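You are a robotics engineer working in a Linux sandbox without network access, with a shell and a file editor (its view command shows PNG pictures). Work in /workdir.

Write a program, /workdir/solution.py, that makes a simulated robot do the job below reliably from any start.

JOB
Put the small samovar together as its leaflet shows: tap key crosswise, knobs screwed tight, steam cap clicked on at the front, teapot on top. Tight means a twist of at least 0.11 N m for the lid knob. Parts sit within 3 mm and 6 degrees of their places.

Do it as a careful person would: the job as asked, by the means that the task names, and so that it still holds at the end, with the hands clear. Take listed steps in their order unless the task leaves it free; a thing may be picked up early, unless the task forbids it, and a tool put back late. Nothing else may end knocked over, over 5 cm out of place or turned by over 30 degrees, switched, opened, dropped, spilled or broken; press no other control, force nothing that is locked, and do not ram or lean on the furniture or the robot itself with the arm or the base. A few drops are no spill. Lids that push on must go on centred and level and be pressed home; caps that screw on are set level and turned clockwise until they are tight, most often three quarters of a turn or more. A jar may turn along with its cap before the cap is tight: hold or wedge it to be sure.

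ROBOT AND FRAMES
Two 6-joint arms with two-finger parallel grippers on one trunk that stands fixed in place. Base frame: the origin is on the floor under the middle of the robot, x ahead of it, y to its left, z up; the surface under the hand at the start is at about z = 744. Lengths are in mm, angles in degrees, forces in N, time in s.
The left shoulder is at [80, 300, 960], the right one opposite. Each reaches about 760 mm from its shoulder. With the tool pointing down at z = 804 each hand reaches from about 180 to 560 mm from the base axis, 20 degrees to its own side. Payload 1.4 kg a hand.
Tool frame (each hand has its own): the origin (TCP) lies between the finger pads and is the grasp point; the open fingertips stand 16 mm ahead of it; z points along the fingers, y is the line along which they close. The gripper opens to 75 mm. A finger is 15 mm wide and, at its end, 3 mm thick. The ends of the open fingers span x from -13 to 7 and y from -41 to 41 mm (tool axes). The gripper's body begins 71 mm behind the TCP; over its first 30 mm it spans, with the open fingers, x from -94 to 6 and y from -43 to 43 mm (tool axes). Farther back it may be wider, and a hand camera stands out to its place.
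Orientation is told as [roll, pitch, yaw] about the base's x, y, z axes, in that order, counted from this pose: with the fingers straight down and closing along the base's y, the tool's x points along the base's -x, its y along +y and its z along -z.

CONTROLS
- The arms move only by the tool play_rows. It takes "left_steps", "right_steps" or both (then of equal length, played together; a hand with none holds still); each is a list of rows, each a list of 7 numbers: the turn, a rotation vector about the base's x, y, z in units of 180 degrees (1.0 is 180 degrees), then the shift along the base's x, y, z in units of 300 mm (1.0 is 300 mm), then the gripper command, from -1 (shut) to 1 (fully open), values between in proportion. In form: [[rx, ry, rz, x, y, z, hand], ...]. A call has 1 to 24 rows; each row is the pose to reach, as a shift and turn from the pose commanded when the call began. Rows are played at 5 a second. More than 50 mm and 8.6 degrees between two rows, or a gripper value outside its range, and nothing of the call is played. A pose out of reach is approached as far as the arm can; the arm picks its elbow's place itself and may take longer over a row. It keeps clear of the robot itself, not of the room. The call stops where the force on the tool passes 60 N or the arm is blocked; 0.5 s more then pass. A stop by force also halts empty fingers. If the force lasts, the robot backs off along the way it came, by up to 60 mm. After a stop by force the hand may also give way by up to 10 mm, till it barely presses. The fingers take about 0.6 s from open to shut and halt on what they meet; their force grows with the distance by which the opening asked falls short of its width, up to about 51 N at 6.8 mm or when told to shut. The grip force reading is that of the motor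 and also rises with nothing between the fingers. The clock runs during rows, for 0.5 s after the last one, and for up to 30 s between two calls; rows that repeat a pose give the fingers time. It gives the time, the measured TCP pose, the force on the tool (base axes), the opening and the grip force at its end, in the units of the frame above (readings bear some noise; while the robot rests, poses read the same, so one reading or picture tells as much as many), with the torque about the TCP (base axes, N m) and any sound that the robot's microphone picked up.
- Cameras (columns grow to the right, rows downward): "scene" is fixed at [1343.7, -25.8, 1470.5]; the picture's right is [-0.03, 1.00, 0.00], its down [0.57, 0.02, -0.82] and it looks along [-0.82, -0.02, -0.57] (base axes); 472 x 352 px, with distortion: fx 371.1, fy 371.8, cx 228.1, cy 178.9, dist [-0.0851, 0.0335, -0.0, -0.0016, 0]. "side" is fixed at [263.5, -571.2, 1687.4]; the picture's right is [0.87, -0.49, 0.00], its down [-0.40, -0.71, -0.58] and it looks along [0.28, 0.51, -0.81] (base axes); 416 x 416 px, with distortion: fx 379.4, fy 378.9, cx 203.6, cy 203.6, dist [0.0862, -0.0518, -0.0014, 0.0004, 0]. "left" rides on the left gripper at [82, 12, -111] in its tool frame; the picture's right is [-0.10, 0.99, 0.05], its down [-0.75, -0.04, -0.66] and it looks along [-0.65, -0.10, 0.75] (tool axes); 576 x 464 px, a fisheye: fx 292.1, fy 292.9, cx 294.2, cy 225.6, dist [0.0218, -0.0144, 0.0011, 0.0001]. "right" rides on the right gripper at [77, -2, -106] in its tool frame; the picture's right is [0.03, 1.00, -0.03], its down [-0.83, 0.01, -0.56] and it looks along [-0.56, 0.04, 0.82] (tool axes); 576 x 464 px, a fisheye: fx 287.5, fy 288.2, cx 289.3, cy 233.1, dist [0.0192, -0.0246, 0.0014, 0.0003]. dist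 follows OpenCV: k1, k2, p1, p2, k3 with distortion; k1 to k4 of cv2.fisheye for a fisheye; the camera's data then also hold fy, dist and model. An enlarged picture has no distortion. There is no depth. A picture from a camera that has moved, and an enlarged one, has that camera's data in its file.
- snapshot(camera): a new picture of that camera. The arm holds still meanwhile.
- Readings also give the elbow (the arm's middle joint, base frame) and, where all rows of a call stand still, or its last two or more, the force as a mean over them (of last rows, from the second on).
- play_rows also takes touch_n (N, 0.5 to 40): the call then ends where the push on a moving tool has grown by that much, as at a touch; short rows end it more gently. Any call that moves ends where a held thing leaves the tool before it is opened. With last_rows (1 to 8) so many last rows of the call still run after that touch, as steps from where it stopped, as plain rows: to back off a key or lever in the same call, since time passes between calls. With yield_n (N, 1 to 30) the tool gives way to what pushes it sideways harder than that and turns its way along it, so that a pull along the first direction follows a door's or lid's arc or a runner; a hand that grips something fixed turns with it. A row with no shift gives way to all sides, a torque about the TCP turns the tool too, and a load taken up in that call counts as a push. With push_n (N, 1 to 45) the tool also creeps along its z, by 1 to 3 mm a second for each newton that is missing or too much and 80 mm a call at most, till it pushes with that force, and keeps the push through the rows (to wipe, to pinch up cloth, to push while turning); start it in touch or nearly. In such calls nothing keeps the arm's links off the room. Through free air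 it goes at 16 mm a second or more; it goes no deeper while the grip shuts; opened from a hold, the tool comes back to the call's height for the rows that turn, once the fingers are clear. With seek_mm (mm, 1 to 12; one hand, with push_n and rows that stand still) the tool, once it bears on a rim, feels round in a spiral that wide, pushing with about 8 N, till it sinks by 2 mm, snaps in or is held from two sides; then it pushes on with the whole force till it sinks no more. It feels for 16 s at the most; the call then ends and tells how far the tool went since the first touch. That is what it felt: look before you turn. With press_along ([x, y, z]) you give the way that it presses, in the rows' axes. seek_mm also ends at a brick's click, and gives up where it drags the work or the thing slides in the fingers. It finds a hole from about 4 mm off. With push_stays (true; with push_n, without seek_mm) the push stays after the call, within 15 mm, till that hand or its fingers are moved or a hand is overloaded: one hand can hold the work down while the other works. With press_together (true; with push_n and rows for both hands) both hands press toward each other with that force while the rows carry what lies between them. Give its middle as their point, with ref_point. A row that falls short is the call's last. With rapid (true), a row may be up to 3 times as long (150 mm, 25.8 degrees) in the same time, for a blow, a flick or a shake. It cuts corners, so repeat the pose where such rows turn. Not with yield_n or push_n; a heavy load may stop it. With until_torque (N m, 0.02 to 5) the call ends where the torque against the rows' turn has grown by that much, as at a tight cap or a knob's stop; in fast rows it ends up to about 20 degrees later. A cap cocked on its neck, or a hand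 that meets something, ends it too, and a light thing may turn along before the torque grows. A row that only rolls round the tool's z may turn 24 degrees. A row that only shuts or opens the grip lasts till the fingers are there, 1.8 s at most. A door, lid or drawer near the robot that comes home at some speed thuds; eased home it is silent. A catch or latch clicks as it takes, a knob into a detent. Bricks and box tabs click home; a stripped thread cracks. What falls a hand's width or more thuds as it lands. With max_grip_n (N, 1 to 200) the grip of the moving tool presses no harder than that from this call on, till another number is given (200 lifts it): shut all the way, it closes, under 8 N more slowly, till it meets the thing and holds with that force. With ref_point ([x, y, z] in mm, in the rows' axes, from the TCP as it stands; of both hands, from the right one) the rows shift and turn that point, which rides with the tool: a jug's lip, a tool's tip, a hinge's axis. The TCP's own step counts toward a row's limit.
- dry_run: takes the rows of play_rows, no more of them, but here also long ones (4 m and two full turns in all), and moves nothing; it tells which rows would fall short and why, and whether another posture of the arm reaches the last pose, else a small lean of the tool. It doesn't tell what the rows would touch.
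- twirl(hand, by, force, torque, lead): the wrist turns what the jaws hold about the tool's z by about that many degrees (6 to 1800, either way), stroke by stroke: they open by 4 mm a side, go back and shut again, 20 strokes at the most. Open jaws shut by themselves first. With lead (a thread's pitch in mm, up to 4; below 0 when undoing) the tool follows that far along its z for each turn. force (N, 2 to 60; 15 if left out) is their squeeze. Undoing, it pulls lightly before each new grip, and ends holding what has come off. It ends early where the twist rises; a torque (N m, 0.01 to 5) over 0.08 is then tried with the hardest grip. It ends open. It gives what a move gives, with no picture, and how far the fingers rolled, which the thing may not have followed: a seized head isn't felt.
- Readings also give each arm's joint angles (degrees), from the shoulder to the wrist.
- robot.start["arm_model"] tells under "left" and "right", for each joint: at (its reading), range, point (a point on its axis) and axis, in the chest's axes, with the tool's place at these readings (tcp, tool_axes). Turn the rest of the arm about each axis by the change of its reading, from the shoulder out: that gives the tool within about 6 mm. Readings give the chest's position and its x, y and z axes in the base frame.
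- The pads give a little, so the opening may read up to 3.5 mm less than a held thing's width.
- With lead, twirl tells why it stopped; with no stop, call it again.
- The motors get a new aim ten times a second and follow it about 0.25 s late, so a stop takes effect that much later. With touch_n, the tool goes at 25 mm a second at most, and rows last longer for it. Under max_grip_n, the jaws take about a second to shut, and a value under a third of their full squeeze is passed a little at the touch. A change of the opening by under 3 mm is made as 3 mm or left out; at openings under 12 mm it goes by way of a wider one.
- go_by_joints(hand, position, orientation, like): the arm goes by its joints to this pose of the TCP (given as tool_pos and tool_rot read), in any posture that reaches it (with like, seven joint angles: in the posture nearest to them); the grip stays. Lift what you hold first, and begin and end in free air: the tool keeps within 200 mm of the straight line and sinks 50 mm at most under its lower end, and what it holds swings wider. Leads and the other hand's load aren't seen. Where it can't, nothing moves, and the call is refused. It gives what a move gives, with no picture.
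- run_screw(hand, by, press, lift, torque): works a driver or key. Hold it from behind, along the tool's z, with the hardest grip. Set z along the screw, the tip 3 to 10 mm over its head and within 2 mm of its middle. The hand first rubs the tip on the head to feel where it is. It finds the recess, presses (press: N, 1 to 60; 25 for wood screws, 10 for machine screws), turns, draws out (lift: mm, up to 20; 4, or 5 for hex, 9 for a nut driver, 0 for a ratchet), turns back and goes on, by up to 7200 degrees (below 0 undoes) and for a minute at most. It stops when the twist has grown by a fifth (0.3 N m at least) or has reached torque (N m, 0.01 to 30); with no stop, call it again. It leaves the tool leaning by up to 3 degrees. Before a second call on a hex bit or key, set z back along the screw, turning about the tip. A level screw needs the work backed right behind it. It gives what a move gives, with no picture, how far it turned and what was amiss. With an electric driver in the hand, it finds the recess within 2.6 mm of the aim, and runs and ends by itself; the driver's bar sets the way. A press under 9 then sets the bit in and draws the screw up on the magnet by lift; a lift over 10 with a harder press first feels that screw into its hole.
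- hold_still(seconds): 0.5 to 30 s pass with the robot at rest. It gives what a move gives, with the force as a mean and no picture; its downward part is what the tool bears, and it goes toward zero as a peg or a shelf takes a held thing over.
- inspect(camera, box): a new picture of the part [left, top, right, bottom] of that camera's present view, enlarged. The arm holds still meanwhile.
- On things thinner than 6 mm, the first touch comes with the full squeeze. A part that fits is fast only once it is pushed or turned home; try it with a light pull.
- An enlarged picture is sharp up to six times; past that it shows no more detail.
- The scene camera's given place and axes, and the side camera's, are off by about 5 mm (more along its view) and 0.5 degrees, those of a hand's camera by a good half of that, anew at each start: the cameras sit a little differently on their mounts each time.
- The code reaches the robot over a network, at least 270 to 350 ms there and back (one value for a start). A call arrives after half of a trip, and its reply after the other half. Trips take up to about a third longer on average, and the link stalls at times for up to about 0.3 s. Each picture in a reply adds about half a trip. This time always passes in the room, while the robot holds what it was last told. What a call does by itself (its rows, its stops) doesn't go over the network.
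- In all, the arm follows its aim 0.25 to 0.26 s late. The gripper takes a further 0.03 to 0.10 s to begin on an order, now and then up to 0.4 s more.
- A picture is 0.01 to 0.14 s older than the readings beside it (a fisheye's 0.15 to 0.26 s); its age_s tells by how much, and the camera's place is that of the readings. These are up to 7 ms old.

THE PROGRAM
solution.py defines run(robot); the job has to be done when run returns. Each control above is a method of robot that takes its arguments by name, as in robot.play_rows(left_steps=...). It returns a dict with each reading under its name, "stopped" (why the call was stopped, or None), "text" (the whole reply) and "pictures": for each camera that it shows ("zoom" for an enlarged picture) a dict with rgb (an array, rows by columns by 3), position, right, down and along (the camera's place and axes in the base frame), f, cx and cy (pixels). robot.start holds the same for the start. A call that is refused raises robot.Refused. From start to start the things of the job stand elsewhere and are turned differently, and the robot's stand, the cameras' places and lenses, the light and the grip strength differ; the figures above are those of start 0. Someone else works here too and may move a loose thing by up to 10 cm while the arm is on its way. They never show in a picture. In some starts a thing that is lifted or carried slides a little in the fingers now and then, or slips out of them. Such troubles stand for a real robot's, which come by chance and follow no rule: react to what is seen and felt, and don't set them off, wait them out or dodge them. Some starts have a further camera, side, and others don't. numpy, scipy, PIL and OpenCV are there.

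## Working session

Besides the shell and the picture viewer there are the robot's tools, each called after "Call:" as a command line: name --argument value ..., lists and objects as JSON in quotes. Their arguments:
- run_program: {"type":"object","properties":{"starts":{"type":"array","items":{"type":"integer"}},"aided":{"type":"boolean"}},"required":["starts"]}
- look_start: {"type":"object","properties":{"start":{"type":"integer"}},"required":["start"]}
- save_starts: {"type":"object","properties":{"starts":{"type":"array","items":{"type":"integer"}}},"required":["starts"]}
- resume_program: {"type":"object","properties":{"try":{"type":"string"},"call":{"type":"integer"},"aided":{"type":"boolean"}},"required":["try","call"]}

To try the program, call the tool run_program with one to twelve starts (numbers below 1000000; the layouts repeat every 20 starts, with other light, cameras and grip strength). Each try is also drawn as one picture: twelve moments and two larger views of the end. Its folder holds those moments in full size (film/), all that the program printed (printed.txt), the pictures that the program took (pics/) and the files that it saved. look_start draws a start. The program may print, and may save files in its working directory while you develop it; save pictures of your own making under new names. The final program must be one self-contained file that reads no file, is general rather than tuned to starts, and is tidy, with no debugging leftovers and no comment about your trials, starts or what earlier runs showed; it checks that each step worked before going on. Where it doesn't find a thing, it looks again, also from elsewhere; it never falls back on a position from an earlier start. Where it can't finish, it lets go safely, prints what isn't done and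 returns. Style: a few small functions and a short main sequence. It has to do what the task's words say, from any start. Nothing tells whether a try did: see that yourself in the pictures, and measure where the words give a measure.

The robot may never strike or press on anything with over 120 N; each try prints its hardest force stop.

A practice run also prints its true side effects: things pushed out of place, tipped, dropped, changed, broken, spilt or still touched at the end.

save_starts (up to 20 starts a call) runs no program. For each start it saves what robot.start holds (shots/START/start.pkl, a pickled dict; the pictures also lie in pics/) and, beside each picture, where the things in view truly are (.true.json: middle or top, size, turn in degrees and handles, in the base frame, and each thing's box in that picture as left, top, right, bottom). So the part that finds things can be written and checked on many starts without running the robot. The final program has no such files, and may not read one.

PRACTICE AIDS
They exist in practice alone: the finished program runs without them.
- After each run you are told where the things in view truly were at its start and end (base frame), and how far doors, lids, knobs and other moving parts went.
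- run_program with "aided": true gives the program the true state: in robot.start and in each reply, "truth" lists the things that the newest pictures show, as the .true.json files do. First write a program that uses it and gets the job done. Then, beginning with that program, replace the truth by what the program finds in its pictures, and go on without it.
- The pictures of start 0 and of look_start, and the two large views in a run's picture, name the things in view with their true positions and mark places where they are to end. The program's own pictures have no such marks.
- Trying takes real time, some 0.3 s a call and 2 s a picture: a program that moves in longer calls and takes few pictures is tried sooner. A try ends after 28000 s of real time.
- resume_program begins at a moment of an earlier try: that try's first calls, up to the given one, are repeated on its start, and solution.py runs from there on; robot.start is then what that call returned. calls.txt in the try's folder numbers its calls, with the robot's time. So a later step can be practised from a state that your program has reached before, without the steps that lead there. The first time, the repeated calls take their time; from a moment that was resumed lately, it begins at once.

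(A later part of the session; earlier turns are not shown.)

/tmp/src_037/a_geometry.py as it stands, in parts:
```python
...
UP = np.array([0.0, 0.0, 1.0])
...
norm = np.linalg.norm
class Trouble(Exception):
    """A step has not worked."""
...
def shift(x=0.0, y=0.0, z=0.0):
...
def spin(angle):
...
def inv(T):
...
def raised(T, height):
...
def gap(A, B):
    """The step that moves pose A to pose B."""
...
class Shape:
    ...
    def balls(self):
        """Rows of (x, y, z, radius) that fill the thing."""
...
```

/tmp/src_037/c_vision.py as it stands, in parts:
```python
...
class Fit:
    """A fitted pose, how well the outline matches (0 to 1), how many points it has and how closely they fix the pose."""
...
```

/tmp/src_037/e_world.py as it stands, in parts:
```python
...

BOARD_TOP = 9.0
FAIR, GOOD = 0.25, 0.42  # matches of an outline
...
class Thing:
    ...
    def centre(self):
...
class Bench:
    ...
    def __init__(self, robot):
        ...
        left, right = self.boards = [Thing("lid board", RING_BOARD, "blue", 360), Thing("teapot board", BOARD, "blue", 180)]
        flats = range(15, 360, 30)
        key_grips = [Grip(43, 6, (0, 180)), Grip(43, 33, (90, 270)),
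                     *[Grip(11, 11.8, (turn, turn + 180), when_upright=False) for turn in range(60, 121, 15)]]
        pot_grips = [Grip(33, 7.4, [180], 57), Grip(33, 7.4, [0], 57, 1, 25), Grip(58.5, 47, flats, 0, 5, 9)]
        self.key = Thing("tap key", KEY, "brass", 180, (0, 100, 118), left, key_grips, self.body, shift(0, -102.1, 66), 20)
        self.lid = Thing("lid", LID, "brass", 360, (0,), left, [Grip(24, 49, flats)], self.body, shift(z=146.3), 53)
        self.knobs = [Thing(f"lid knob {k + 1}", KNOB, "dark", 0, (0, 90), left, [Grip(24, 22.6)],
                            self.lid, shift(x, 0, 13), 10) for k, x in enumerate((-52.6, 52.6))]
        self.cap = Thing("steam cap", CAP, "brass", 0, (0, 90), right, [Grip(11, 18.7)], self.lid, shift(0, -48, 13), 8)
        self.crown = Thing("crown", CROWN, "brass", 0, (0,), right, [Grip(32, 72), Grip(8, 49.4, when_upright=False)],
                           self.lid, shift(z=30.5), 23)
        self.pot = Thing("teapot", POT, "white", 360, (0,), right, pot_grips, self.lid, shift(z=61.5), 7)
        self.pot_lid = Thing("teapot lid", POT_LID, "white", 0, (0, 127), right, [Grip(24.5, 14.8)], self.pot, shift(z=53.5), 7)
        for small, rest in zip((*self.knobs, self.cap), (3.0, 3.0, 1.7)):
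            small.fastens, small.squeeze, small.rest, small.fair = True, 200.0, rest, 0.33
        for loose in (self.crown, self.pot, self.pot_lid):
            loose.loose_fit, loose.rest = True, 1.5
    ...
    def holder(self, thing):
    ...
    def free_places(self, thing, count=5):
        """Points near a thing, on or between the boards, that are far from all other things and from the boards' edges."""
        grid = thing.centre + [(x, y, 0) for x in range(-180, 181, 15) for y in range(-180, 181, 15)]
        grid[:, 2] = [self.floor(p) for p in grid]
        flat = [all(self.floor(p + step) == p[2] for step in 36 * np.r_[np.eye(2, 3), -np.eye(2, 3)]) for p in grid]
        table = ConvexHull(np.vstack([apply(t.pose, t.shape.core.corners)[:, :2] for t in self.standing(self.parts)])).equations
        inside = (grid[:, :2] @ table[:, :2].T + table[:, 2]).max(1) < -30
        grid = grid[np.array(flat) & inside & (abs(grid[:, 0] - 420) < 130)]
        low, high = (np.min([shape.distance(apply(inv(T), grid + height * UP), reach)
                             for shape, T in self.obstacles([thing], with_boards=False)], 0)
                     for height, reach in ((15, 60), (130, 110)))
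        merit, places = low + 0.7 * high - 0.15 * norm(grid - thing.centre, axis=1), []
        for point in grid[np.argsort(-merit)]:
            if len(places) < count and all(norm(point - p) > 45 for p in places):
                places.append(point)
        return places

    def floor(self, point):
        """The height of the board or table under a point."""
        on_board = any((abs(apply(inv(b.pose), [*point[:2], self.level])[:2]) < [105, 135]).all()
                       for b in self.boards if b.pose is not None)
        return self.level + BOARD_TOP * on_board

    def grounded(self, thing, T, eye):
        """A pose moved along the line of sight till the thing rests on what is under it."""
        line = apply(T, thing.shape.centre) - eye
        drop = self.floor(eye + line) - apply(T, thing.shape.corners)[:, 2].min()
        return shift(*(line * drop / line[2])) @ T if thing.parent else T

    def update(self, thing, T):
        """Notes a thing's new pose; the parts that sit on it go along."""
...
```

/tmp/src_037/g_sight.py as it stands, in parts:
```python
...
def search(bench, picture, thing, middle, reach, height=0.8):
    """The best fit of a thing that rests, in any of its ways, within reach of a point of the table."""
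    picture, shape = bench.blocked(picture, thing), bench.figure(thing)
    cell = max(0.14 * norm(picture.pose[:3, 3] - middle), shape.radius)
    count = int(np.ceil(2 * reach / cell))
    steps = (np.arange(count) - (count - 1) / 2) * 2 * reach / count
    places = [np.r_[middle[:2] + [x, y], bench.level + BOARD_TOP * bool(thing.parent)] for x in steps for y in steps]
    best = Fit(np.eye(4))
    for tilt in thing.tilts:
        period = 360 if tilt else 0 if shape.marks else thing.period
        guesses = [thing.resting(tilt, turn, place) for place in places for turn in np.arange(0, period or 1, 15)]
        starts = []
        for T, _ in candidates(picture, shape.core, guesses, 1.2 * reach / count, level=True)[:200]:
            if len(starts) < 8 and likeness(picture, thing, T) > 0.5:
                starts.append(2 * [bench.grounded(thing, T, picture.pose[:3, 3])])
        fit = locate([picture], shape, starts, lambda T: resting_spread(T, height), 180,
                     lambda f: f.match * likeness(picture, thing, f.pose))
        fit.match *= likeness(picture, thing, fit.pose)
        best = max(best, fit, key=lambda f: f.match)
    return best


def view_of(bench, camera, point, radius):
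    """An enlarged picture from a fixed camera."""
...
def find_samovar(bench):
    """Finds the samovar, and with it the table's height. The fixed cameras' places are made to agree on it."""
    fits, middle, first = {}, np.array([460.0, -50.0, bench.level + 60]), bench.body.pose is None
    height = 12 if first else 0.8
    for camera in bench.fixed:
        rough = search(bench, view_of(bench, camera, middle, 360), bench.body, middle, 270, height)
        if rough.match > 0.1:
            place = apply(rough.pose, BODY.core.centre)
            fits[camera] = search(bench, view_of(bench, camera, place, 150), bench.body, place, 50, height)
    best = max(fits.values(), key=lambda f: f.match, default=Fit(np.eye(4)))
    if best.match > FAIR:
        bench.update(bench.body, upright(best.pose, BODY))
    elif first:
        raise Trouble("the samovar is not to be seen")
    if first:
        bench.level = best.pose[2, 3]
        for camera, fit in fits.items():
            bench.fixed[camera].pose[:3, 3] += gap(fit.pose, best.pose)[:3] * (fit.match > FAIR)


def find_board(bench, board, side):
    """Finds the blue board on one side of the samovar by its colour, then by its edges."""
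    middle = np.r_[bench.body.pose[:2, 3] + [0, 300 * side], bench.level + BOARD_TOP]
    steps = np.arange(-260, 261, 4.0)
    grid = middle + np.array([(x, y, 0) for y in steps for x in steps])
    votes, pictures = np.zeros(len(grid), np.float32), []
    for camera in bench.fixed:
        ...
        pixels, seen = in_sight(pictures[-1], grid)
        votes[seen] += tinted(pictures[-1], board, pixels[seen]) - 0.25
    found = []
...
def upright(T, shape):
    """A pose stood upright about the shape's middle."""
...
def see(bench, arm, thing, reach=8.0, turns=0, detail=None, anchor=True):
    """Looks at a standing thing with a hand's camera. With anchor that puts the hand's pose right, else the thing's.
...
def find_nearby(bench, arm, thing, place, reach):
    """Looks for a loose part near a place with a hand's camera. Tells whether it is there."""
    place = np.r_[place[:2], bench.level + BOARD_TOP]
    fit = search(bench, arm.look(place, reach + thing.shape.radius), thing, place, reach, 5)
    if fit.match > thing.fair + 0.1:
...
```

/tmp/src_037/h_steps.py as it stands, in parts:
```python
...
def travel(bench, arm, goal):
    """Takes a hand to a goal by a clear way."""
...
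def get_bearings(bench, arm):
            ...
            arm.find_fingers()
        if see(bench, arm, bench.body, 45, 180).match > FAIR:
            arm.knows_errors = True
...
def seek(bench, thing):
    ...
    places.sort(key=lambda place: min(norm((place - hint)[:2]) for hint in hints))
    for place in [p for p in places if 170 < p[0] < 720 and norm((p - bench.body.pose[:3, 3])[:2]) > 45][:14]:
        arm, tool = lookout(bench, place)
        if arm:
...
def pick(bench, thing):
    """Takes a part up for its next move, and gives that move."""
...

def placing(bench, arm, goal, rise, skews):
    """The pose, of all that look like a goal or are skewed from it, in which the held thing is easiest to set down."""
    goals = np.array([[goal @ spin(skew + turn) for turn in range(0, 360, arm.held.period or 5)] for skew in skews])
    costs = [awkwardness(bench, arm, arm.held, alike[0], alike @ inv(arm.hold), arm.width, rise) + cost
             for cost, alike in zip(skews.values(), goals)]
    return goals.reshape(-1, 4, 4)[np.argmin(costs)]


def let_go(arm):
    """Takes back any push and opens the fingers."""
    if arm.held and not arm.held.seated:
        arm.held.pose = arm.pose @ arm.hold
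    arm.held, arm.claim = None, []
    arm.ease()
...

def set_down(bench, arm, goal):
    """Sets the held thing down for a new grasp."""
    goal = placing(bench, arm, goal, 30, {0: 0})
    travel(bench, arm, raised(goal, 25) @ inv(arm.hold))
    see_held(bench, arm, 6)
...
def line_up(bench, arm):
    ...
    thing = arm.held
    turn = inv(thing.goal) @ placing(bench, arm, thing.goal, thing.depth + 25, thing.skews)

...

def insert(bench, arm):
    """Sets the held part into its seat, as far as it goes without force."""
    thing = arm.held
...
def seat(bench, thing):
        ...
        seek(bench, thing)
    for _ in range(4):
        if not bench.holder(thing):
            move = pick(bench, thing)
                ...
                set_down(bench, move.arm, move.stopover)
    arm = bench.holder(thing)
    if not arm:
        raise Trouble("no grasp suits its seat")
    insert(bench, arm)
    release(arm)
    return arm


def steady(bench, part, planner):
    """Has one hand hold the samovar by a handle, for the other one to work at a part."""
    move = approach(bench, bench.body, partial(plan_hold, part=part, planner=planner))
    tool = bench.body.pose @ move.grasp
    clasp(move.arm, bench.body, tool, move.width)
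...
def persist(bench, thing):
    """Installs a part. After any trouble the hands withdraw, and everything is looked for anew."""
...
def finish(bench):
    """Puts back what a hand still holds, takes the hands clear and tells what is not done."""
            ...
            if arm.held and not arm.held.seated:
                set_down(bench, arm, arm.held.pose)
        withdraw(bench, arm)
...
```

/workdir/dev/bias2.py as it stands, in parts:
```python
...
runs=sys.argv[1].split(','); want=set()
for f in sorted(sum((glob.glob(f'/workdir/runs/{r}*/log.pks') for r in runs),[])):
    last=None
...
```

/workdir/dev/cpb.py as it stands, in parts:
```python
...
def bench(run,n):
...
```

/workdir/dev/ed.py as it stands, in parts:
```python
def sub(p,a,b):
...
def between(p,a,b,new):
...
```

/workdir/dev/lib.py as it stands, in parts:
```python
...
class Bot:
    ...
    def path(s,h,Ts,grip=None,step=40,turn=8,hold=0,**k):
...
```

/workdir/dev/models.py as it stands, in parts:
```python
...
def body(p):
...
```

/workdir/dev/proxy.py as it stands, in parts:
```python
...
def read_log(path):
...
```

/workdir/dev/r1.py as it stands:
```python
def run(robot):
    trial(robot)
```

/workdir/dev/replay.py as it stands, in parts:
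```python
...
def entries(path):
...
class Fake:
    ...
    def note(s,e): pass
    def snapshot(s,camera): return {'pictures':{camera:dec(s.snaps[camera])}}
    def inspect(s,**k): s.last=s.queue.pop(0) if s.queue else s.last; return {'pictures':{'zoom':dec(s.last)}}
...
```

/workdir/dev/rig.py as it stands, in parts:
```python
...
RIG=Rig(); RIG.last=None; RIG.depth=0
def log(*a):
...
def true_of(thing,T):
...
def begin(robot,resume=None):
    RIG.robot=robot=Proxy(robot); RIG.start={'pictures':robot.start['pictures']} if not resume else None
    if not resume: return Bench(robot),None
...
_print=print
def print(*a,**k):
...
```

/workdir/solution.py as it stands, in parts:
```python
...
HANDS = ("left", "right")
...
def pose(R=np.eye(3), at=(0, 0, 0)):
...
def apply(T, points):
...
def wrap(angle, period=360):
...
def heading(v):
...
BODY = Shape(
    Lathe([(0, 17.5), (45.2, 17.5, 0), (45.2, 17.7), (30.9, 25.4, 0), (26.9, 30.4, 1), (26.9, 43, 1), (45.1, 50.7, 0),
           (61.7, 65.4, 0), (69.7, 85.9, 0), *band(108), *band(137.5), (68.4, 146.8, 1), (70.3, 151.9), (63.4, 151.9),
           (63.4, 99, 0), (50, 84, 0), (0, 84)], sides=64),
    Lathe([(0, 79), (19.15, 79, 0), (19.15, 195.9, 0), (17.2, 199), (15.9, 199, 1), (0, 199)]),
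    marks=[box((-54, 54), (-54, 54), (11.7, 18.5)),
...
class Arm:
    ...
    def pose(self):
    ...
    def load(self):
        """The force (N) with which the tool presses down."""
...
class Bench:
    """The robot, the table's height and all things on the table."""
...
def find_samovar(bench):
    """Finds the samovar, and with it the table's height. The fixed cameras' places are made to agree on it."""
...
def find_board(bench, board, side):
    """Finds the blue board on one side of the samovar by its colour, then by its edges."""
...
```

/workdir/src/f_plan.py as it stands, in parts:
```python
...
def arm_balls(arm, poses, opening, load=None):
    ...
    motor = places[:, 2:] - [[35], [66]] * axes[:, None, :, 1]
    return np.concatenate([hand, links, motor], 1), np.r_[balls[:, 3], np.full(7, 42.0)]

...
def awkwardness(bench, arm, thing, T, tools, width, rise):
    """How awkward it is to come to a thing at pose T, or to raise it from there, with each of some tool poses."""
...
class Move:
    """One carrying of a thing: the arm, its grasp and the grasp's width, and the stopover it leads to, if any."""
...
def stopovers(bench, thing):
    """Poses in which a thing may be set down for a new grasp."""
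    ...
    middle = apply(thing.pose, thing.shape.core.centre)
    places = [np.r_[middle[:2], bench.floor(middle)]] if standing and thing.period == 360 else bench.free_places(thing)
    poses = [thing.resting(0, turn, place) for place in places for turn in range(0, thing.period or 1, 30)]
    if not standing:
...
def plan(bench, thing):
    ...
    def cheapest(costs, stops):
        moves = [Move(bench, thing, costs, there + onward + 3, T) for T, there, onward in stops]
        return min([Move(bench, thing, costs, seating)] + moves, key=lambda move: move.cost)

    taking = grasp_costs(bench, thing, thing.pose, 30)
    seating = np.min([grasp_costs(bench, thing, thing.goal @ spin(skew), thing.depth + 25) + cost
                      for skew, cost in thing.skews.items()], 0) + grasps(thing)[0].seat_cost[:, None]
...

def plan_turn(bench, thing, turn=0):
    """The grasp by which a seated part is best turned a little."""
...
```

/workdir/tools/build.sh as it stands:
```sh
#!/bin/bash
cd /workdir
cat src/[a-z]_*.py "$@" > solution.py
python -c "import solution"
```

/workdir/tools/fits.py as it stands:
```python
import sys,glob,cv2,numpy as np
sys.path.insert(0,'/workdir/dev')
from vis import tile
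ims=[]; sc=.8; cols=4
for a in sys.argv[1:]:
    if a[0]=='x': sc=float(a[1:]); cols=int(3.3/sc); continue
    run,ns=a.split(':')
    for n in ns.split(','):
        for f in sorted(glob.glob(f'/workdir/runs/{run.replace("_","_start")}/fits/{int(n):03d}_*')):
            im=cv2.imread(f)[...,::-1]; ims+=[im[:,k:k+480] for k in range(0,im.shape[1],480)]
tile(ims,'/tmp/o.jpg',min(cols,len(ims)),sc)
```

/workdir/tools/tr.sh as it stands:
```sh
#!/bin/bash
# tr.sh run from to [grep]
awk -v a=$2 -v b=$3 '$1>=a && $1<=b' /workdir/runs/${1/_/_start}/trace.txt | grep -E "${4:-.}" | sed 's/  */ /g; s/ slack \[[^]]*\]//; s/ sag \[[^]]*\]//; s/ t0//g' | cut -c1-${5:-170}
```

View /tmp/o.jpg

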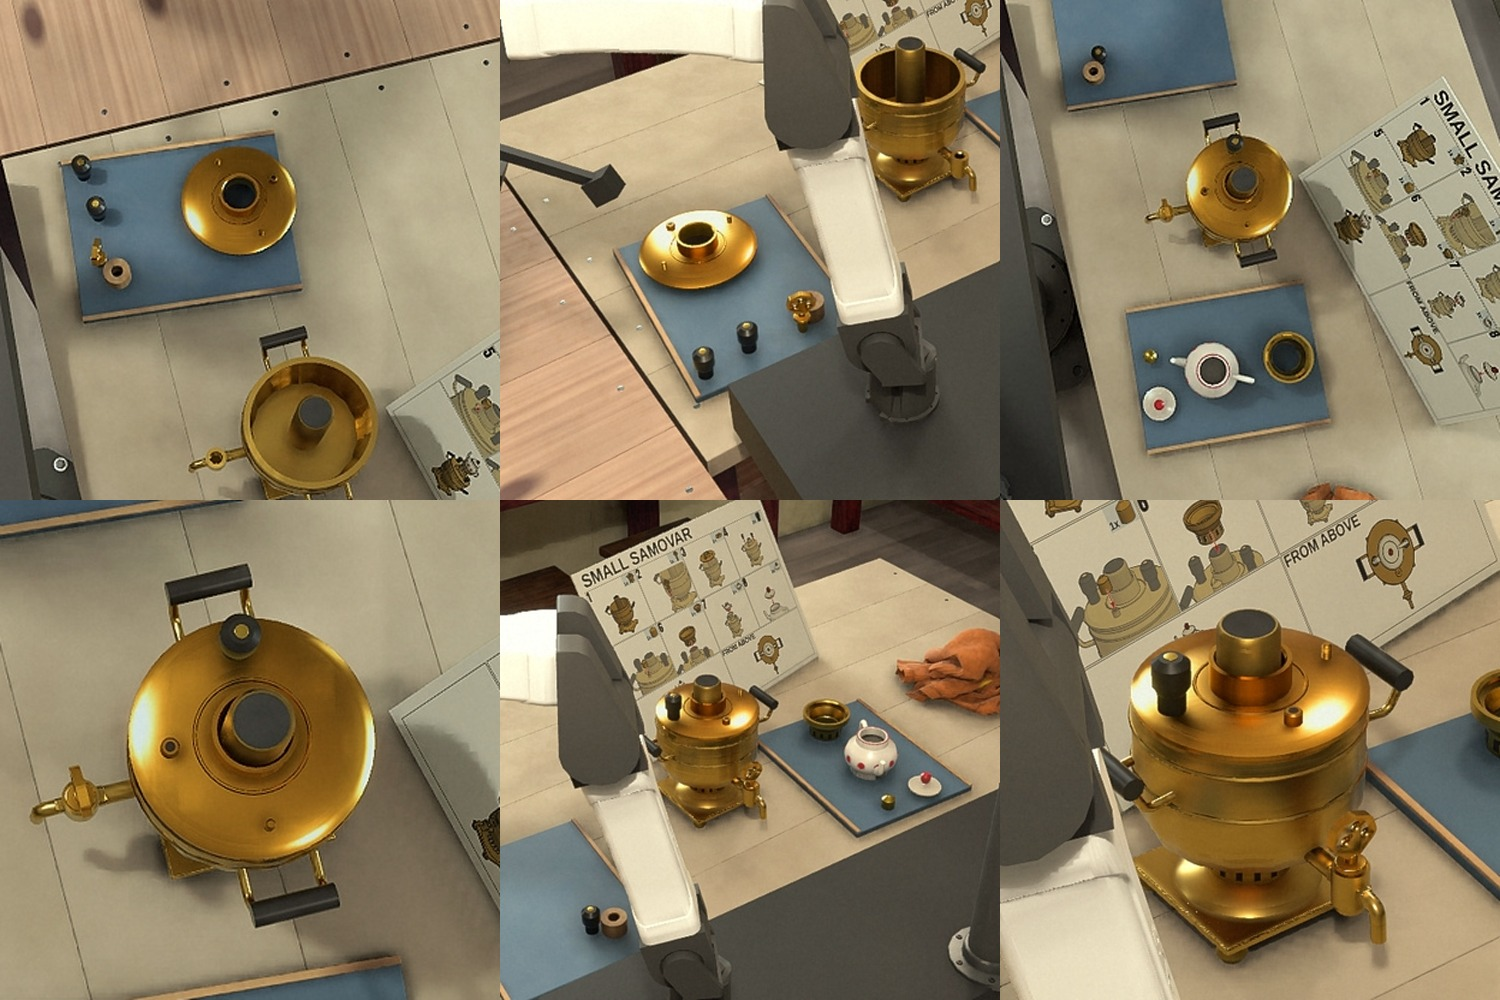

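```bash
cd /workdir; tools/build.sh dev/rig.py dev/r1.py; cat > dev/t_board.py <<'EOF'
from replay import *
import solution
for f in sorted(sum((glob.glob(f'/workdir/runs/{r}*/log.pks') for r in sys.argv[1].split(',')),[])):
    R=Fake(); R.snaps={}; Q=[]; T=[]
    for e in entries(f):
        if e['call']=='snapshot': R.snaps[e['cam']]=e['pic']; R.start={**e['st'],'pictures':{}}
        if e['call']=='inspect' and e['cam'] not in HANDS: Q.append(e); T+=e.get('truth') or []
        if e['call']=='see': break
    cps=sorted(glob.glob(f.replace('log.pks','cp_*')))
    if len(R.snaps)<2 or not T or not cps or int(cps[0][-7:-4])>30: continue
    d=pickle.load(open(cps[0],'rb')); R.start['pictures']=d['start']['pictures']
    RIG.robot=R; R.truth=T; b=Bench(R); R.queue=[q['pic'] for q in Q]
    find_samovar(b); off=apply(b.body.pose,BODY.centre)-true_of(b.body,b.body.pose)['centre']; o=f[14:25]+' %d'%len(b.fixed)
    for board,side in zip(b.boards,(1,-1)):
        if len(sys.argv)>2:
            f2=cv2.filter2D
            def spy(v,*a,**k):
                cv2.imwrite(f'/tmp/v{side}.png',cv2.resize(np.uint8(128+80*v),None,fx=4,fy=4,interpolation=0)); return f2(v,*a,**k)
            cv2.filter2D=spy
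        find_board(b,board,side); t=true_of(board,board.pose)
        if len(sys.argv)>2: cv2.filter2D=f2
        if t: o+='  %3.0f %3.0f y%2.0f'%(*(board.pose[:3,3]-t['centre']-off)[:2],wrap(heading(board.pose[:,0])-t['yaw'],board.period))
    print(o,flush=True)
EOF
cd dev; python t_board.py 037_start75 v; python -c "
import cv2,numpy as np; cv2.imwrite('/tmp/o.jpg',np.hstack([cv2.imread('/tmp/v1.png'),cv2.imread('/tmp/v-1.png')]))"
```

```text
037_start75 2  -107  -6 y 7
```

View /tmp/o.jpg

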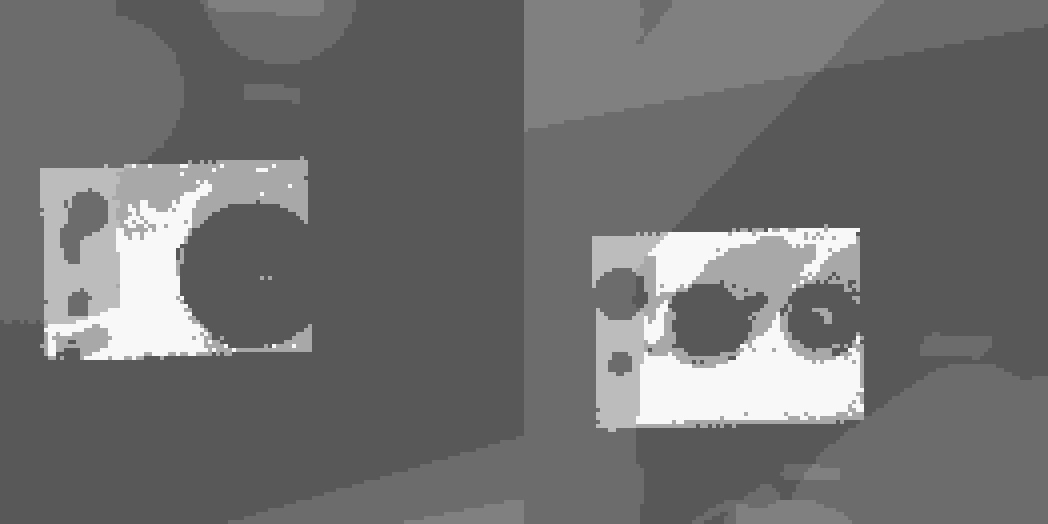

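```bash
cd /workdir; python - <<'EOF'
import sys; sys.path.insert(0,'dev')
from ed import *
sub('src/g_sight.py','pixels[seen]) - 0.25','pixels[seen]) - 0.05')
EOF
tools/build.sh dev/rig.py dev/r1.py; cd dev; (python t_board.py 037,031 > /tmp/b0.txt & python t_board.py 033,032,030 > /tmp/b1.txt; wait); cat /tmp/b0.txt /tmp/b1.txt | sed 's/_start//' | paste - - 
```

```text
03761 2	03764 2    2  -1 y 1
03765 2	03767 2
03768 2	03772 2   -1  -4 y-1
03773 2   -4   0 y-0	03775 2    1  -1 y 1
03780 2	03788 2
03789 2    2  -1 y 0	03792 2   -0  -1 y 0
03261 2	03262 2   -2   2 y-1
03263 2	03264 2    1  -1 y 1
03266 2	03270 2
03271 2  -166 -318 y83	03274 2   -3  -0 y-0
03276 2	03277 2
03278 2	03279 2
03361 2	03362 2   -2   2 y-1
03364 2    1  -1 y 1	03371 2   -3   0 y-1
03374 2   -3  -0 y-0	03380 2
03385 2    0  -3 y-2	03387 2
03388 2	03389 2    2  -1 y 0
03392 2   -0  -1 y 0	03393 2    0   2 y-0
```

```bash
cd /workdir; tools/tr.sh 037_89 0 140 'see|held|plan|PRINT|settle|lower|push|find tap| samovar|nearby|MISFIT|max_grip' 170 | head -70
```

```text
 11 samovar err[-5.9 -3.4 -10.2] yaw-0 tilt0/0 level 714.4
 18 find tap key 0.41 err[-6.0 -3.3 -15.8] yaw1 tilt0/0
 18 plan tap key left lean 40 w 6.0 cost 0.6 
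 20 see l samovar 0.52/425 off [6.2 -0.3 -21.3] err[-5.9 -3.9 -10.2] yaw-1 tilt0/0
 22 see l samovar 0.50/416 off [4.4 -3.5 -18.2] err[-5.9 -3.6 -10.2] yaw-0 tilt0/0
 25 see l tap key 0.43/533 off [6.6 -3.0 -16.2] err[-6.0 -3.3 -15.8] yaw0 tilt0/0
 27 settle l x1 left [0.8 -0.7 0.3 -0.1 0.0 -0.1] 
 28 see l tap key 0.38/539 off [7.8 -0.6 -16.6] err[-6.0 -3.3 -15.8] yaw0 tilt0/0
 30 settle l x1 left [-0.9 0.0 -0.4 0.1 0.1 -0.0] 
 31 play l 1 [0.0 0.0 0.0 0.0 0.0 0.0] {'max_grip_n': 30.0} g0 -> open 5.3 F [-0.4 0.0 0.2] Mz -0.01
 33 held tap key 0.38/451 hold [8.9 0.1 16.5] axis [-64.5 0.0 -76.4] to goal [187.3 140.6 -27.5 0.7 0.5 10.8]
 35 held tap key 0.40/438 hold [7.8 -0.2 18.9] axis [-63.1 -0.1 -77.6] to goal [13.0 -8.8 42.1 1.4 -0.9 1.2]
 36 see l samovar 0.00/0 off [7.8 -0.6 -16.6] err[-17.9 69.4 -10.2] yaw42 tilt0/0
 38 see l samovar 0.22/745 off [8.3 -0.4 -18.4] err[-6.6 -0.9 -10.1] yaw10 tilt0/0
 38 PRINT tap key: the samovar is not where it was
 45 samovar err[-5.9 -2.6 -10.3] yaw0 tilt0/0 level 714.4
 53 PRINT tap key: the left arm has stopped short: out of reach
 61 samovar err[-5.9 -2.6 -10.3] yaw0 tilt0/0 level 714.4
 69 PRINT tap key: the left arm has stopped short: out of reach
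 77 samovar err[-6.0 -2.6 -10.3] yaw0 tilt0/0 level 714.4
 85 PRINT tap key: the left arm has stopped short: out of reach
 93 samovar err[-6.0 -2.6 -10.4] yaw0 tilt0/0 level 714.4
100 PRINT tap key: enough
100 PRINT Giving up enough
102 held tap key 0.25/528 hold [7.8 -0.2 18.9] axis [-63.1 -0.1 -77.6] to goal [137.1 299.4 -30.0 0.2 -0.4 51.5]
105 settle l x3 left [-0.5 0.4 -0.6 0.1 0.2 -0.1] 
106 lower l x1 left [-3.9 3.4 -10.3 1.0 1.1 0.4] 10.3
111 PRINT Not done: tap key, lid, lid knob 1, lid knob 2, steam cap, crown, teapot, teapot lid
```

```bash
cd /workdir; tools/tr.sh 037_68 158 185 'see|held|plan|PRINT|settle|play' 150 | head -22; python /tmp/fa.py 037_68:l:168,169 | cut -c1-220; tools/tr.sh 037_80 640 720 'plan|PRINT|snap|pop|MISFIT|play l . .* g0' 150 | head -50; python tools/fits.py 037_68:163,166
```

```text
158 play l 1 [0.0 0.0 0.0 0.0 0.0 0.0] g50 -> open 50.2 F [0.2 0.2 -0.5] Mz -0.04
159 play l 5 [7.4 -1.2 17.5 -0.8 -0.9 -0.1] g50 -> open 50.2 F [5.2 -2.6 -1.6] Mz 0.00
160 play l 24 [-7.4 0.7 52.5 0.8 1.0 0.0] g50 -> open 50.2 F [0.5 1.3 0.3] Mz -0.03
160 plan lid knob 1 left lean 55 w 22.6 cost 2.7 
161 play l 14 [2.5 -24.9 -8.8 25.1 25.5 -86.8] g50 -> open 50.2 F [-5.2 4.1 0.8] Mz 0.05
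162 play l 1 [0.0 0.0 0.0 0.0 0.0 0.0] g37 -> open 36.2 F [1.9 -1.3 -0.2] Mz 0.03
163 see l lid knob 1 0.69/521 off [5.9 10.5 -3.5] err[10.2 13.9 -1.5] yaw0 tilt91/90
164 play l 3 [-12.0 7.6 -40.1 1.4 0.0 -0.6] g37 -> open 36.2 F [1.0 -0.2 1.0] Mz 0.03
165 settle l x1 left [-0.2 1.2 -0.3 -0.0 -0.2 0.0] 
166 see l lid knob 1 0.66/545 off [5.1 10.7 -3.3] err[10.2 13.9 -1.5] yaw0 tilt91/90
167 play l 15 [0.8 0.3 -2.1 0.0 -0.0 0.3] g37 -> open 36.2 F [1.5 -0.3 -1.3] Mz -0.06
170 settle l x3 left [-2.3 2.3 -10.2 -0.7 -0.2 0.5] False
170 PRINT lid knob 1: the fingers have met something
171 play l 5 [6.1 -9.4 13.3 -0.9 -0.5 0.1] g37 -> open 36.2 F [-3.2 2.9 1.3] Mz -0.01
172 play l 24 [-4.5 -9.5 55.7 1.1 0.4 -0.2] g37 -> open 36.2 F [1.5 -1.3 0.1] Mz 0.01
173 play l 22 [-155.1 419.0 212.4 -22.9 -69.4 131.2] g37 -> open 36.2 F [-1.4 -3.8 -2.3] Mz -0.03
174 play l 2 [-11.3 29.9 14.4 3.4 -1.8 10.3] g37 -> open 36.2 F [-1.6 -3.1 -2.6] Mz -0.06
183 plan lid knob 1 left lean 65 w 22.6 cost 6.9 
184 play l 22 [149.8 -434.3 -226.9 11.5 64.0 -139.9] g37 -> open 36.2 F [-6.1 4.7 0.8] Mz 0.02
185 play l 1 [3.6 -9.9 -5.5 1.1 0.0 -3.5] g37 -> open 36.2 F [-0.1 1.4 1.5] Mz 0.03
168 [403. 197. 766.] z [  0.  60. -80.] joints [ 36.  60.   0.  81.  64. 117. -50.] elbow,wrist,hinge [ 264.  164. 1091.  426.   43.  940.  402.   61.  873.] pin [-73.  54.  41.] F [-0.2, -0.6, 2.6]
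     samovar [150. 104.  96. 105.  73.  54. 123. 146. 150.]
     lid [150. 138. 131. 138. 116. 102. 150. 150. 150.]
     lid knob 1 [150. 150. 150. 150. 150. 150. 122. 103. 150.]
     trunk [150. 150. 150. 150. 150. 150. 150. 150. 150.]
169 [403. 197. 766.] z [  0.  60. -80.] joints [ 36.  59.   0.  81.  64. 117. -50.] elbow,wrist,hinge [ 264.  164. 1091.  426.   44.  940.  402.   62.  872.] pin [-73.  54.  41.] F [-0.2, -1.4, 6.4]
     samovar [150. 104.  96. 105.  73.  54. 124. 146. 150.]
     lid [150. 139. 131. 138. 117. 102. 150. 150. 150.]
     lid knob 1 [150. 150. 150. 150. 150. 150. 121. 102. 150.]
     trunk [150. 150. 150. 150. 150. 150. 150. 150. 150.]
645 plan_press steam cap left lean 35 w 18.7 cost 8.7 
648 MISFIT steam cap [-0.6 -0.2 1.6 0.0] true 527 -10 913 y50 / 574 -19 905 y-101 / 542 -15 843 y-99
654 play l 1 [0.0 0.0 0.0 0.0 0.0 0.0] {'max_grip_n': 200.0} g0 -> open 17.8 F [3.1 -1.8 0.8] Mz 0.01
655 play l 8 [-8.9 5.4 -24.4 2.2 3.5 -0.3] g0 -> open 17.8 F [3.4 -2.1 5.3] Mz -0.04
656 play l 8 [-10.7 7.5 -21.8 2.4 3.6 -0.2] g0 -> open 17.8 F [-0.4 -0.7 7.4] Mz 0.02
657 play l 8 [-11.5 8.1 -20.6 2.4 3.6 -0.1] g0 -> open 17.8 F [0.1 -0.5 11.0] Mz 0.02
658 play l 8 [-12.2 8.7 -19.3 2.3 3.7 -0.1] g0 -> open 17.8 F [-6.1 5.0 13.0] Mz 0.02
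659 play l 7 [-12.9 9.1 -18.0 2.3 3.7 -0.1] g0 -> open 17.8 F [-1.5 0.5 19.7] Mz -0.05
660 play l 7 [-13.5 9.5 -16.7 2.3 3.7 -0.0] g0 -> open 17.8 F [-4.7 3.3 20.5] Mz -0.01
661 play l 7 [-13.9 9.9 -15.3 2.3 3.7 0.0] g0 -> open 17.8 F [-4.2 2.8 24.4] Mz -0.08
662 play l 7 [-14.4 10.2 -13.9 2.3 3.7 0.0] g0 -> open 17.8 F [1.6 -3.4 28.8] Mz -0.03
663 play l 7 [-14.7 10.4 -12.5 2.3 3.7 0.1] g0 -> open 17.8 F [-0.9 0.4 32.6] Mz -0.12
664 PRINT steam cap: the left arm has stopped short: stopped in row 7 (left hand): the arm was blocked; the commanded pose is now the measured one
665 play l 2 [0.1 0.7 1.1 -0.1 0.1 0.0] g0 -> open 17.8 F [-4.2 3.7 0.7] Mz -0.01 stops so far: 1
683 plan_turn steam cap left lean 40 w 18.7 cost 1.6 
686 MISFIT steam cap [-4.0 -1.3 0.5 0.0] true 526 -11 912 y50 / 573 -20 905 y-101 / 543 -15 843 y-99
686 plan_turn lid left lean 45 w 49.0 cost 4.5 
690 MISFIT lid [-1.8 0.6 -0.9 -2.2] true 573 -20 905 y-101 / 543 -15 843 y-99 / 543 -15 843 y-99
690 plan crown right lean 30 w 72.0 cost 13.5 stopover
713 plan crown right lean 50 w 72.0 cost 5.3 
```

View /tmp/o.jpg

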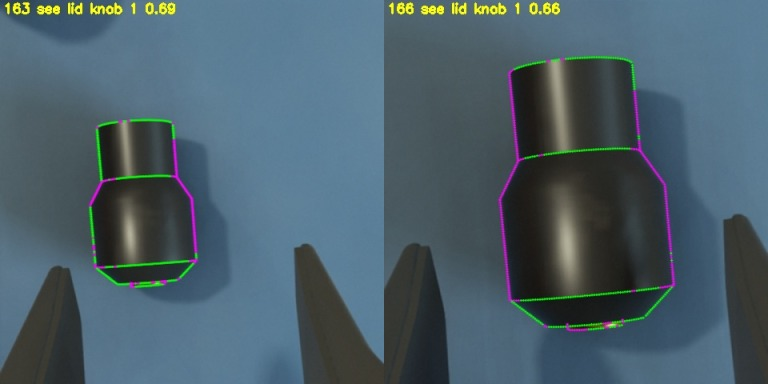

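```bash
cd /workdir; grep -m1 level runs/037_start68/trace.txt; tools/tr.sh 037_68 183 200 'see|held|settle' 150; tools/tr.sh 037_80 660 667 . 400 | cut -c 60- | grep -i -E "heard|snap"; python - <<'EOF'
import sys; sys.path[:0]=['/workdir','/workdir/dev']
from proxy import read_log
import numpy as np
np.set_printoptions(precision=1,suppress=True)
L=read_log('runs/037_start80/log.pks')
for e in L:
    if e.get('n')==664 and 'st' in e: print([l for l in e['st']['text'].split('\n') if not l.startswith(('right','chest'))])
L=read_log('runs/037_start68/log.pks')
for e in L:
    if e['call']=='case' and e['after']['n']==166:
        for k,v in e['after']['things'].items(): print(k,v['pose'][:3,3],np.degrees(np.arctan2(v['pose'][1,0],v['pose'][0,0])).round())
    if e.get('n') in (168,169) and 'st' in e: print(e['st']['left_moment'],e['st']['left_force'],[(t['name'],t['centre'],t['yaw']) for t in e.get('truth') or [] if t['name']=='small samovar'])
EOF
```

```text
 11    samovar err[-0.5 12.7 4.1] yaw-0 tilt0/0 level 728.8
186 see l lid knob 1 0.65/509 off [-4.5 9.4 -3.4] err[-0.4 12.9 -2.4] yaw0 tilt91/90
188 settle l x1 left [-0.3 0.5 -0.5 0.0 0.1 0.0] 
189 see l lid knob 1 0.57/572 off [-5.6 9.3 -3.9] err[-0.4 12.9 -2.4] yaw0 tilt92/90
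192 settle l x2 left [0.1 0.0 1.2 0.2 0.2 0.0] 
195 held lid knob 1 0.52/509 hold [3.8 -0.1 14.6] axis [-90.0 -0.1 -43.5] to goal [-311.1 -31.8 -112.2 91.0 0.2 0.0]
197 held lid knob 1 0.54/535 hold [4.0 -0.0 14.3] axis [-89.6 -0.1 -44.5] to goal [-3.1 1.4 41.6 -0.6 -0.6 0.0]
199 see l lid 0.52/633 off [-11.7 7.0 -3.9] err[-0.8 11.2 -0.3] yaw1 tilt0/0
['time_s: 1814.5', 'left_tool_pos: [522.3, -17.8, 927.1]', 'left_tool_rot: [3.3, -38.4, -11.5]', 'left_force: [-2.2, 1.9, 2.1]', 'left_moment: [0.06, 0.07, 0.07]', 'left_opening: 17.8', 'left_grip_force: 51.0', 'left_joint angles: [38.6, 45.8, 0.0, 57.6, 42.7, 109.5, 22.2]', 'left_elbow: [224.2, 169.0, 1144.0]', "left joints allow a turn about the tool's z of: [140.0, -90.0]", 'heard: snap', 'stops so far: 1', 'stopped in row 7 (left hand): the arm was blocked; the commanded pose is now the measured one']
samovar [ 489.4 -125.5  728.8] -79.0
lid board [438.1 193.6 728.8] -96.0
teapot board [ 376.  -350.5  728.7] -108.0
tap key [ 389.2 -145.1  794.8] -79.0
lid [ 489.4 -125.5  875.1] -79.0
lid knob 1 [402.3 225.8 750. ] 1.0
lid knob 2 [362.8 266.8 737.8] -1.0
steam cap [ 327.2 -265.3  737.8] 0.0
crown [ 498.6 -334.5  737.7] 0.0
teapot [ 374.  -343.8  737.7] 16.0
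teapot lid [ 494.8 -410.5  737.7] -2.0
[-0.2, 0.12, 0.07] [-0.2, -0.6, 2.6] [('small samovar', [458.0, -143.0, 830.0], -79.0)]
[-0.29, 0.19, 0.03] [-0.2, -1.4, 6.4] [('small samovar', [458.0, -143.0, 830.0], -79.0)]
```

```bash
cd /workdir; python - <<'EOF'
import sys; sys.path.insert(0,'dev')
from ed import *
# flips
sub('src/g_sight.py','''        bench.update(bench.body, upright(best.pose, BODY))
''','''        reversed_by_error = bench.key.done and abs(gap(bench.body.pose, best.pose)[5]) > 90
        bench.update(bench.body, upright(best.pose, BODY) @ spin(180 * reversed_by_error))
''')
sub('src/h_steps.py','if see(bench, arm, bench.body, 45, 180).match > FAIR:','if see(bench, arm, bench.body, 45, 85 if bench.key.done else 180).match > FAIR:')
# put back
between('src/h_steps.py','def placing(','def let_go(','')
sub('src/f_plan.py','''def plan_turn(''','''def placing(bench, arm, goal, rise, skews):
    """The cost and the pose, of all that look like a goal or are skewed from it, in which the held thing is best set down."""
    goals = np.array([[goal @ spin(skew + turn) for turn in range(0, 360, arm.held.period or 5)] for skew in skews])
    costs = [awkwardness(bench, arm, arm.held, alike[0], alike @ inv(arm.hold), arm.width, rise) + cost
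             for cost, alike in zip(skews.values(), goals)]
    return np.min(costs), goals.reshape(-1, 4, 4)[np.argmin(costs)]


def seating(bench, arm):
    return placing(bench, arm, arm.held.goal, arm.held.depth + 25, arm.held.skews)


def plan_turn(''')
sub('src/f_plan.py','Move(bench, thing, costs, seating)','Move(bench, thing, costs, at_seat)')
sub('src/f_plan.py','    seating = np.min([grasp_costs','    at_seat = np.min([grasp_costs')
between('src/h_steps.py','def set_down(','    travel(bench, arm, raised(goal, 25)','''def set_down(bench, arm, goals):
    """Sets the held thing down at the easiest of some poses."""
    _, goal = min((placing(bench, arm, T, 30, {0: 0}) for T in goals or [arm.held.pose]), key=lambda option: option[0])
''')
sub('src/h_steps.py','inv(thing.goal) @ placing(bench, arm, thing.goal, thing.depth + 25, thing.skews)','inv(thing.goal) @ seating(bench, arm)[1]')
between('src/h_steps.py','''    for _ in range(4):
        if not bench.holder(thing):''','''    insert(bench, arm)
    release''','''    arm = bench.holder(thing)
    if arm and seating(bench, arm)[0] > 30:
        set_down(bench, arm, stopovers(bench, thing))
    for _ in range(4):
        if not bench.holder(thing):
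            move = pick(bench, thing)
            if move.stopover is not None:
                set_down(bench, move.arm, [move.stopover])
    arm = bench.holder(thing)
    if not arm:
        raise Trouble("no grasp suits its seat")
''')
sub('src/h_steps.py','set_down(bench, arm, arm.held.pose)','set_down(bench, arm, stopovers(bench, arm.held))')
sub('src/f_plan.py','''    places = [np.r_[middle[:2], bench.floor(middle)]] if standing and thing.period == 360 else bench.free_places(thing)
''','''    places = bench.free_places(thing)
    if standing and thing.period == 360:
        places = [np.r_[middle[:2], bench.floor(middle)], *places[:min(thing.failures, 3)]]
''')
sub('src/e_world.py','''        grid[:, 2] = [self.floor(p) for p in grid]
        flat = [all(self.floor(p + step) == p[2] for step in 36 * np.r_[np.eye(2, 3), -np.eye(2, 3)]) for p in grid]
''','''        grid[:, 2] = [self.floor(p) for p in grid]
        rim = max(thing.shape.core.radius, 36) * np.r_[np.eye(2, 3), -np.eye(2, 3)]
        flat = [all(self.floor(p + step) == p[2] for step in rim) for p in grid]
''')
sub('src/e_world.py','grid = thing.centre + [(x, y, 0)','grid = np.r_[thing.centre[:2], self.level] + [(x, y, 0)')
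# things lying on the lid
between('src/e_world.py','    def floor(','        on_board =','''    def floor(self, point):
        """The height of the board, the table or the samovar's lid under a point."""
        if self.lid.done and point[2] > self.lid.pose[2, 3] and norm((point - self.lid.centre)[:2]) < 70:
            return self.lid.pose[2, 3] + LID_TOP
''')
sub('src/e_world.py','BOARD_TOP = 9.0','BOARD_TOP, LID_TOP = 9.0, 13.0')
sub('src/e_world.py','shift(x, 0, 13), 10)','shift(x, 0, LID_TOP), 10)')
sub('src/e_world.py','shift(0, -48, 13), 8)','shift(0, -48, LID_TOP), 8)')
sub('src/e_world.py','''    def grounded(''','''    def ledges(self, thing):
        """The middle of the samovar's lid, if a thing has gone missing over it."""
        return [apply(self.lid.pose, LID_TOP * UP) for place in thing.last_near if self.floor(place) > self.level + BOARD_TOP]

    def on_board(self, point):
        """The point under or over this one at the boards' height."""
        return np.r_[point[:2], self.level + BOARD_TOP]

    def grounded(''')
sub('src/g_sight.py','within reach of a point of the table."""','within reach of a point and at its height."""')
sub('src/g_sight.py','places = [np.r_[middle[:2] + [x, y], bench.level + BOARD_TOP * bool(thing.parent)] for x in steps for y in steps]','places = [middle + [x, y, 0] for x in steps for y in steps]')
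between('src/g_sight.py','    fits, middle, first =','    best = max(fits.values()','''    fits, middle, first = {}, np.array([460.0, -50.0, bench.level]), bench.body.pose is None
    height = 12 if first else 0.8
    for camera in bench.fixed:
        rough = search(bench, view_of(bench, camera, middle + 60 * UP, 360), bench.body, middle, 270, height)
        if rough.match > 0.1:
            place = np.r_[rough.pose[:2, 3], bench.level]
            fits[camera] = search(bench, view_of(bench, camera, place + BODY.core.centre, 150), bench.body, place, 50, height)
''')
sub('src/g_sight.py','middle = np.r_[bench.body.pose[:2, 3] + [0, 300 * side], bench.level + BOARD_TOP]','middle = bench.on_board(bench.body.pose[:2, 3] + [0, 300 * side])')
sub('src/g_sight.py','''    best = Fit(np.eye(4))
    for place, camera in itertools.product([thing.home.pose[:3, 3], *thing.last_near], bench.fixed):
        place = np.r_[place[:2], bench.level]
''','''    best, places = Fit(np.eye(4)), [*map(bench.on_board, [thing.home.centre, *thing.last_near]), *bench.ledges(thing)]
    for place, camera in itertools.product(places, bench.fixed):
''')
sub('src/g_sight.py','''    place = np.r_[place[:2], bench.level + BOARD_TOP]
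    fit = search''','''    place = np.r_[place[:2], max(bench.floor(place), bench.level + BOARD_TOP)]
    fit = search''')
sub('src/h_steps.py','''    for place in [p for p in places if 170 < p[0] < 720 and norm((p - bench.body.pose[:3, 3])[:2]) > 45][:14]:
''','''    places = [p for p in places if 170 < p[0] < 720 and norm((p - bench.body.pose[:3, 3])[:2]) > 45]
    for place in bench.ledges(thing) + places[:14]:
''')
sub('src/f_plan.py','np.r_[balls[:, 3], np.full(7, 42.0)]','np.r_[balls[:, 3], np.full(6, 42.0), 45]')
EOF
tools/build.sh dev/rig.py dev/r1.py; cat dev/r3.py; cat dev/mkcp.py; cd dev; python t_board.py 037_start7
```

```text
def run(robot):
    b,_=begin(robot,'/workdir/runs/033_start62/cp_303.pkl'); k=b.knobs[0]; RIG.patience=1
    try:
        for a in b.arms: withdraw(b,a)
        k.disturbs=[b.lid]
        persist(b,k)
        draw_closer(b)
    except Exception: log(traceback.format_exc()); raise
    finish(b)
import sys,pickle,glob
d='/workdir/runs/'+sys.argv[1].replace('_','_start'); n=int(sys.argv[2]); f=open(d+'/log.pks','rb'); st=None
while 1:
    try: e=pickle.load(f)
    except EOFError: break
    if e['call']=='case' and e['after']['n']==n: st=e['after']
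c=pickle.load(open(sorted(glob.glob(d+'/cp_*.pkl'))[0],'rb'))
pickle.dump(dict(st,start=c['start'],extra={}),open(d+'/cp_%03d.pkl'%n,'wb')); print('ok')
037_start72 2   -1  -4 y-1
037_start73 2   -4   0 y-0
037_start75 2    1  -1 y 1
```

```bash
cd /workdir; cat > dev/r4.py <<'EOF'
import glob
def which(robot):
    for f in sorted(glob.glob('/workdir/runs/*/cp_*.pkl'),reverse=True):
        n=int(f.split('cp_')[1][:-4]); c=os.path.dirname(f)+'/calls.txt'
        if os.path.exists(c):
            for l in open(c):
                w=l.split()
                if w[0]==str(n) and abs(float(w[1])-robot.start['time_s'])<0.45 and all(norm(a['read'][:3,3]-robot.start[h+'_tool_pos'])<3 for a,h in zip(pickle.load(open(f,'rb'))['arms'],HANDS) if h+'_tool_pos' in robot.start): return f
def run(robot):
    f=which(robot); _print(f)
    b,_=begin(robot,f)
    try:
        for t in [t for t in b.parts if not t.done][:COUNT]: persist(b,t)
    except Trouble as e: print('Giving up',e)
    except Exception: log(traceback.format_exc()); raise
    finish(b)
COUNT=1
EOF
tools/build.sh dev/rig.py dev/r4.py; ls runs/037_start89/cp_*; grep -E "^(52|470|449) " runs/037_start{89,64,75}/calls.txt
```

```text
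runs/037_start89/cp_018.pkl
runs/037_start89/cp_051.pkl
runs/037_start89/cp_068.pkl
runs/037_start89/cp_084.pkl
runs/037_start89/cp_100.pkl
runs/037_start89/calls.txt:52 126.5 s play_rows
runs/037_start64/calls.txt:52 116.2 s play_rows
runs/037_start64/calls.txt:449 1229.1 s inspect
runs/037_start64/calls.txt:470 1279.2 s play_rows
runs/037_start75/calls.txt:52 123.4 s play_rows
runs/037_start75/calls.txt:449 1168.8 s inspect
```

Call:
resume_program --try "037_start64" --call 470 --aided true

```text
start 64: the program ran to its end; ended at 1478 s after 84 calls; force stops 0; side effects: none; picture: runs/038_start64/film.png
truly, at the start (base frame, mm): small samovar middle [412.0, -231.0, 832.0], turned -101.0 degrees; tap key middle [315.0, 17.0, 772.0], turned -110.0 degrees; small samovar lid middle [461.0, 8.0, 758.0], turned -74.0 degrees; samovar crown middle [395.0, -426.0, 761.0], turned -163.0 degrees; spotted teapot middle [237.0, -468.0, 772.0], turned -39.0 degrees; spotted teapot lid middle [337.0, -542.0, 757.0], turned -96.0 degrees; lid knob middle [341.0, 126.0, 753.0], turned -49.0 degrees; lid knob middle [308.0, 65.0, 753.0], turned 78.0 degrees; steam cap middle [193.0, -379.0, 751.0], turned -151.0 degrees; teapot board middle [272.0, -463.0, 739.0], turned -109.0 degrees; samovar lid board middle [412.0, 47.0, 748.0], turned -106.0 degrees; samovar leaflet middle [652.0, -494.0, 866.0], turned -112.0 degrees
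truly, at the end (base frame, mm): small samovar middle [412.0, -231.0, 832.0], turned -101.0 degrees; tap key middle [344.0, -218.0, 828.0], turned -101.0 degrees; small samovar lid middle [444.0, -238.0, 894.0], turned -100.0 degrees; samovar crown middle [395.0, -426.0, 761.0], turned -163.0 degrees; spotted teapot middle [237.0, -468.0, 772.0], turned -39.0 degrees; spotted teapot lid middle [337.0, -542.0, 757.0], turned -96.0 degrees; lid knob middle [434.0, -290.0, 910.0], turned -11.0 degrees; lid knob middle [453.0, -186.0, 910.0], turned -55.0 degrees; steam cap middle [396.0, -229.0, 902.0], turned -25.0 degrees; orange t-shirt middle [274.0, -757.0, 765.0], its own corners (two of the hem, then the upper outer ends) [[258.0, -835.0, 734.0], [269.0, -763.0, 734.0], [382.0, -735.0, 734.0], [186.0, -790.0, 734.0]], the middle of its top edge [318.0, -682.0, 738.0], 21% lying open; teapot board middle [272.0, -463.0, 739.0], turned -109.0 degrees
/workdir/runs/037_start64/cp_470.pkl
Not done: crown, teapot, teapot lid
```

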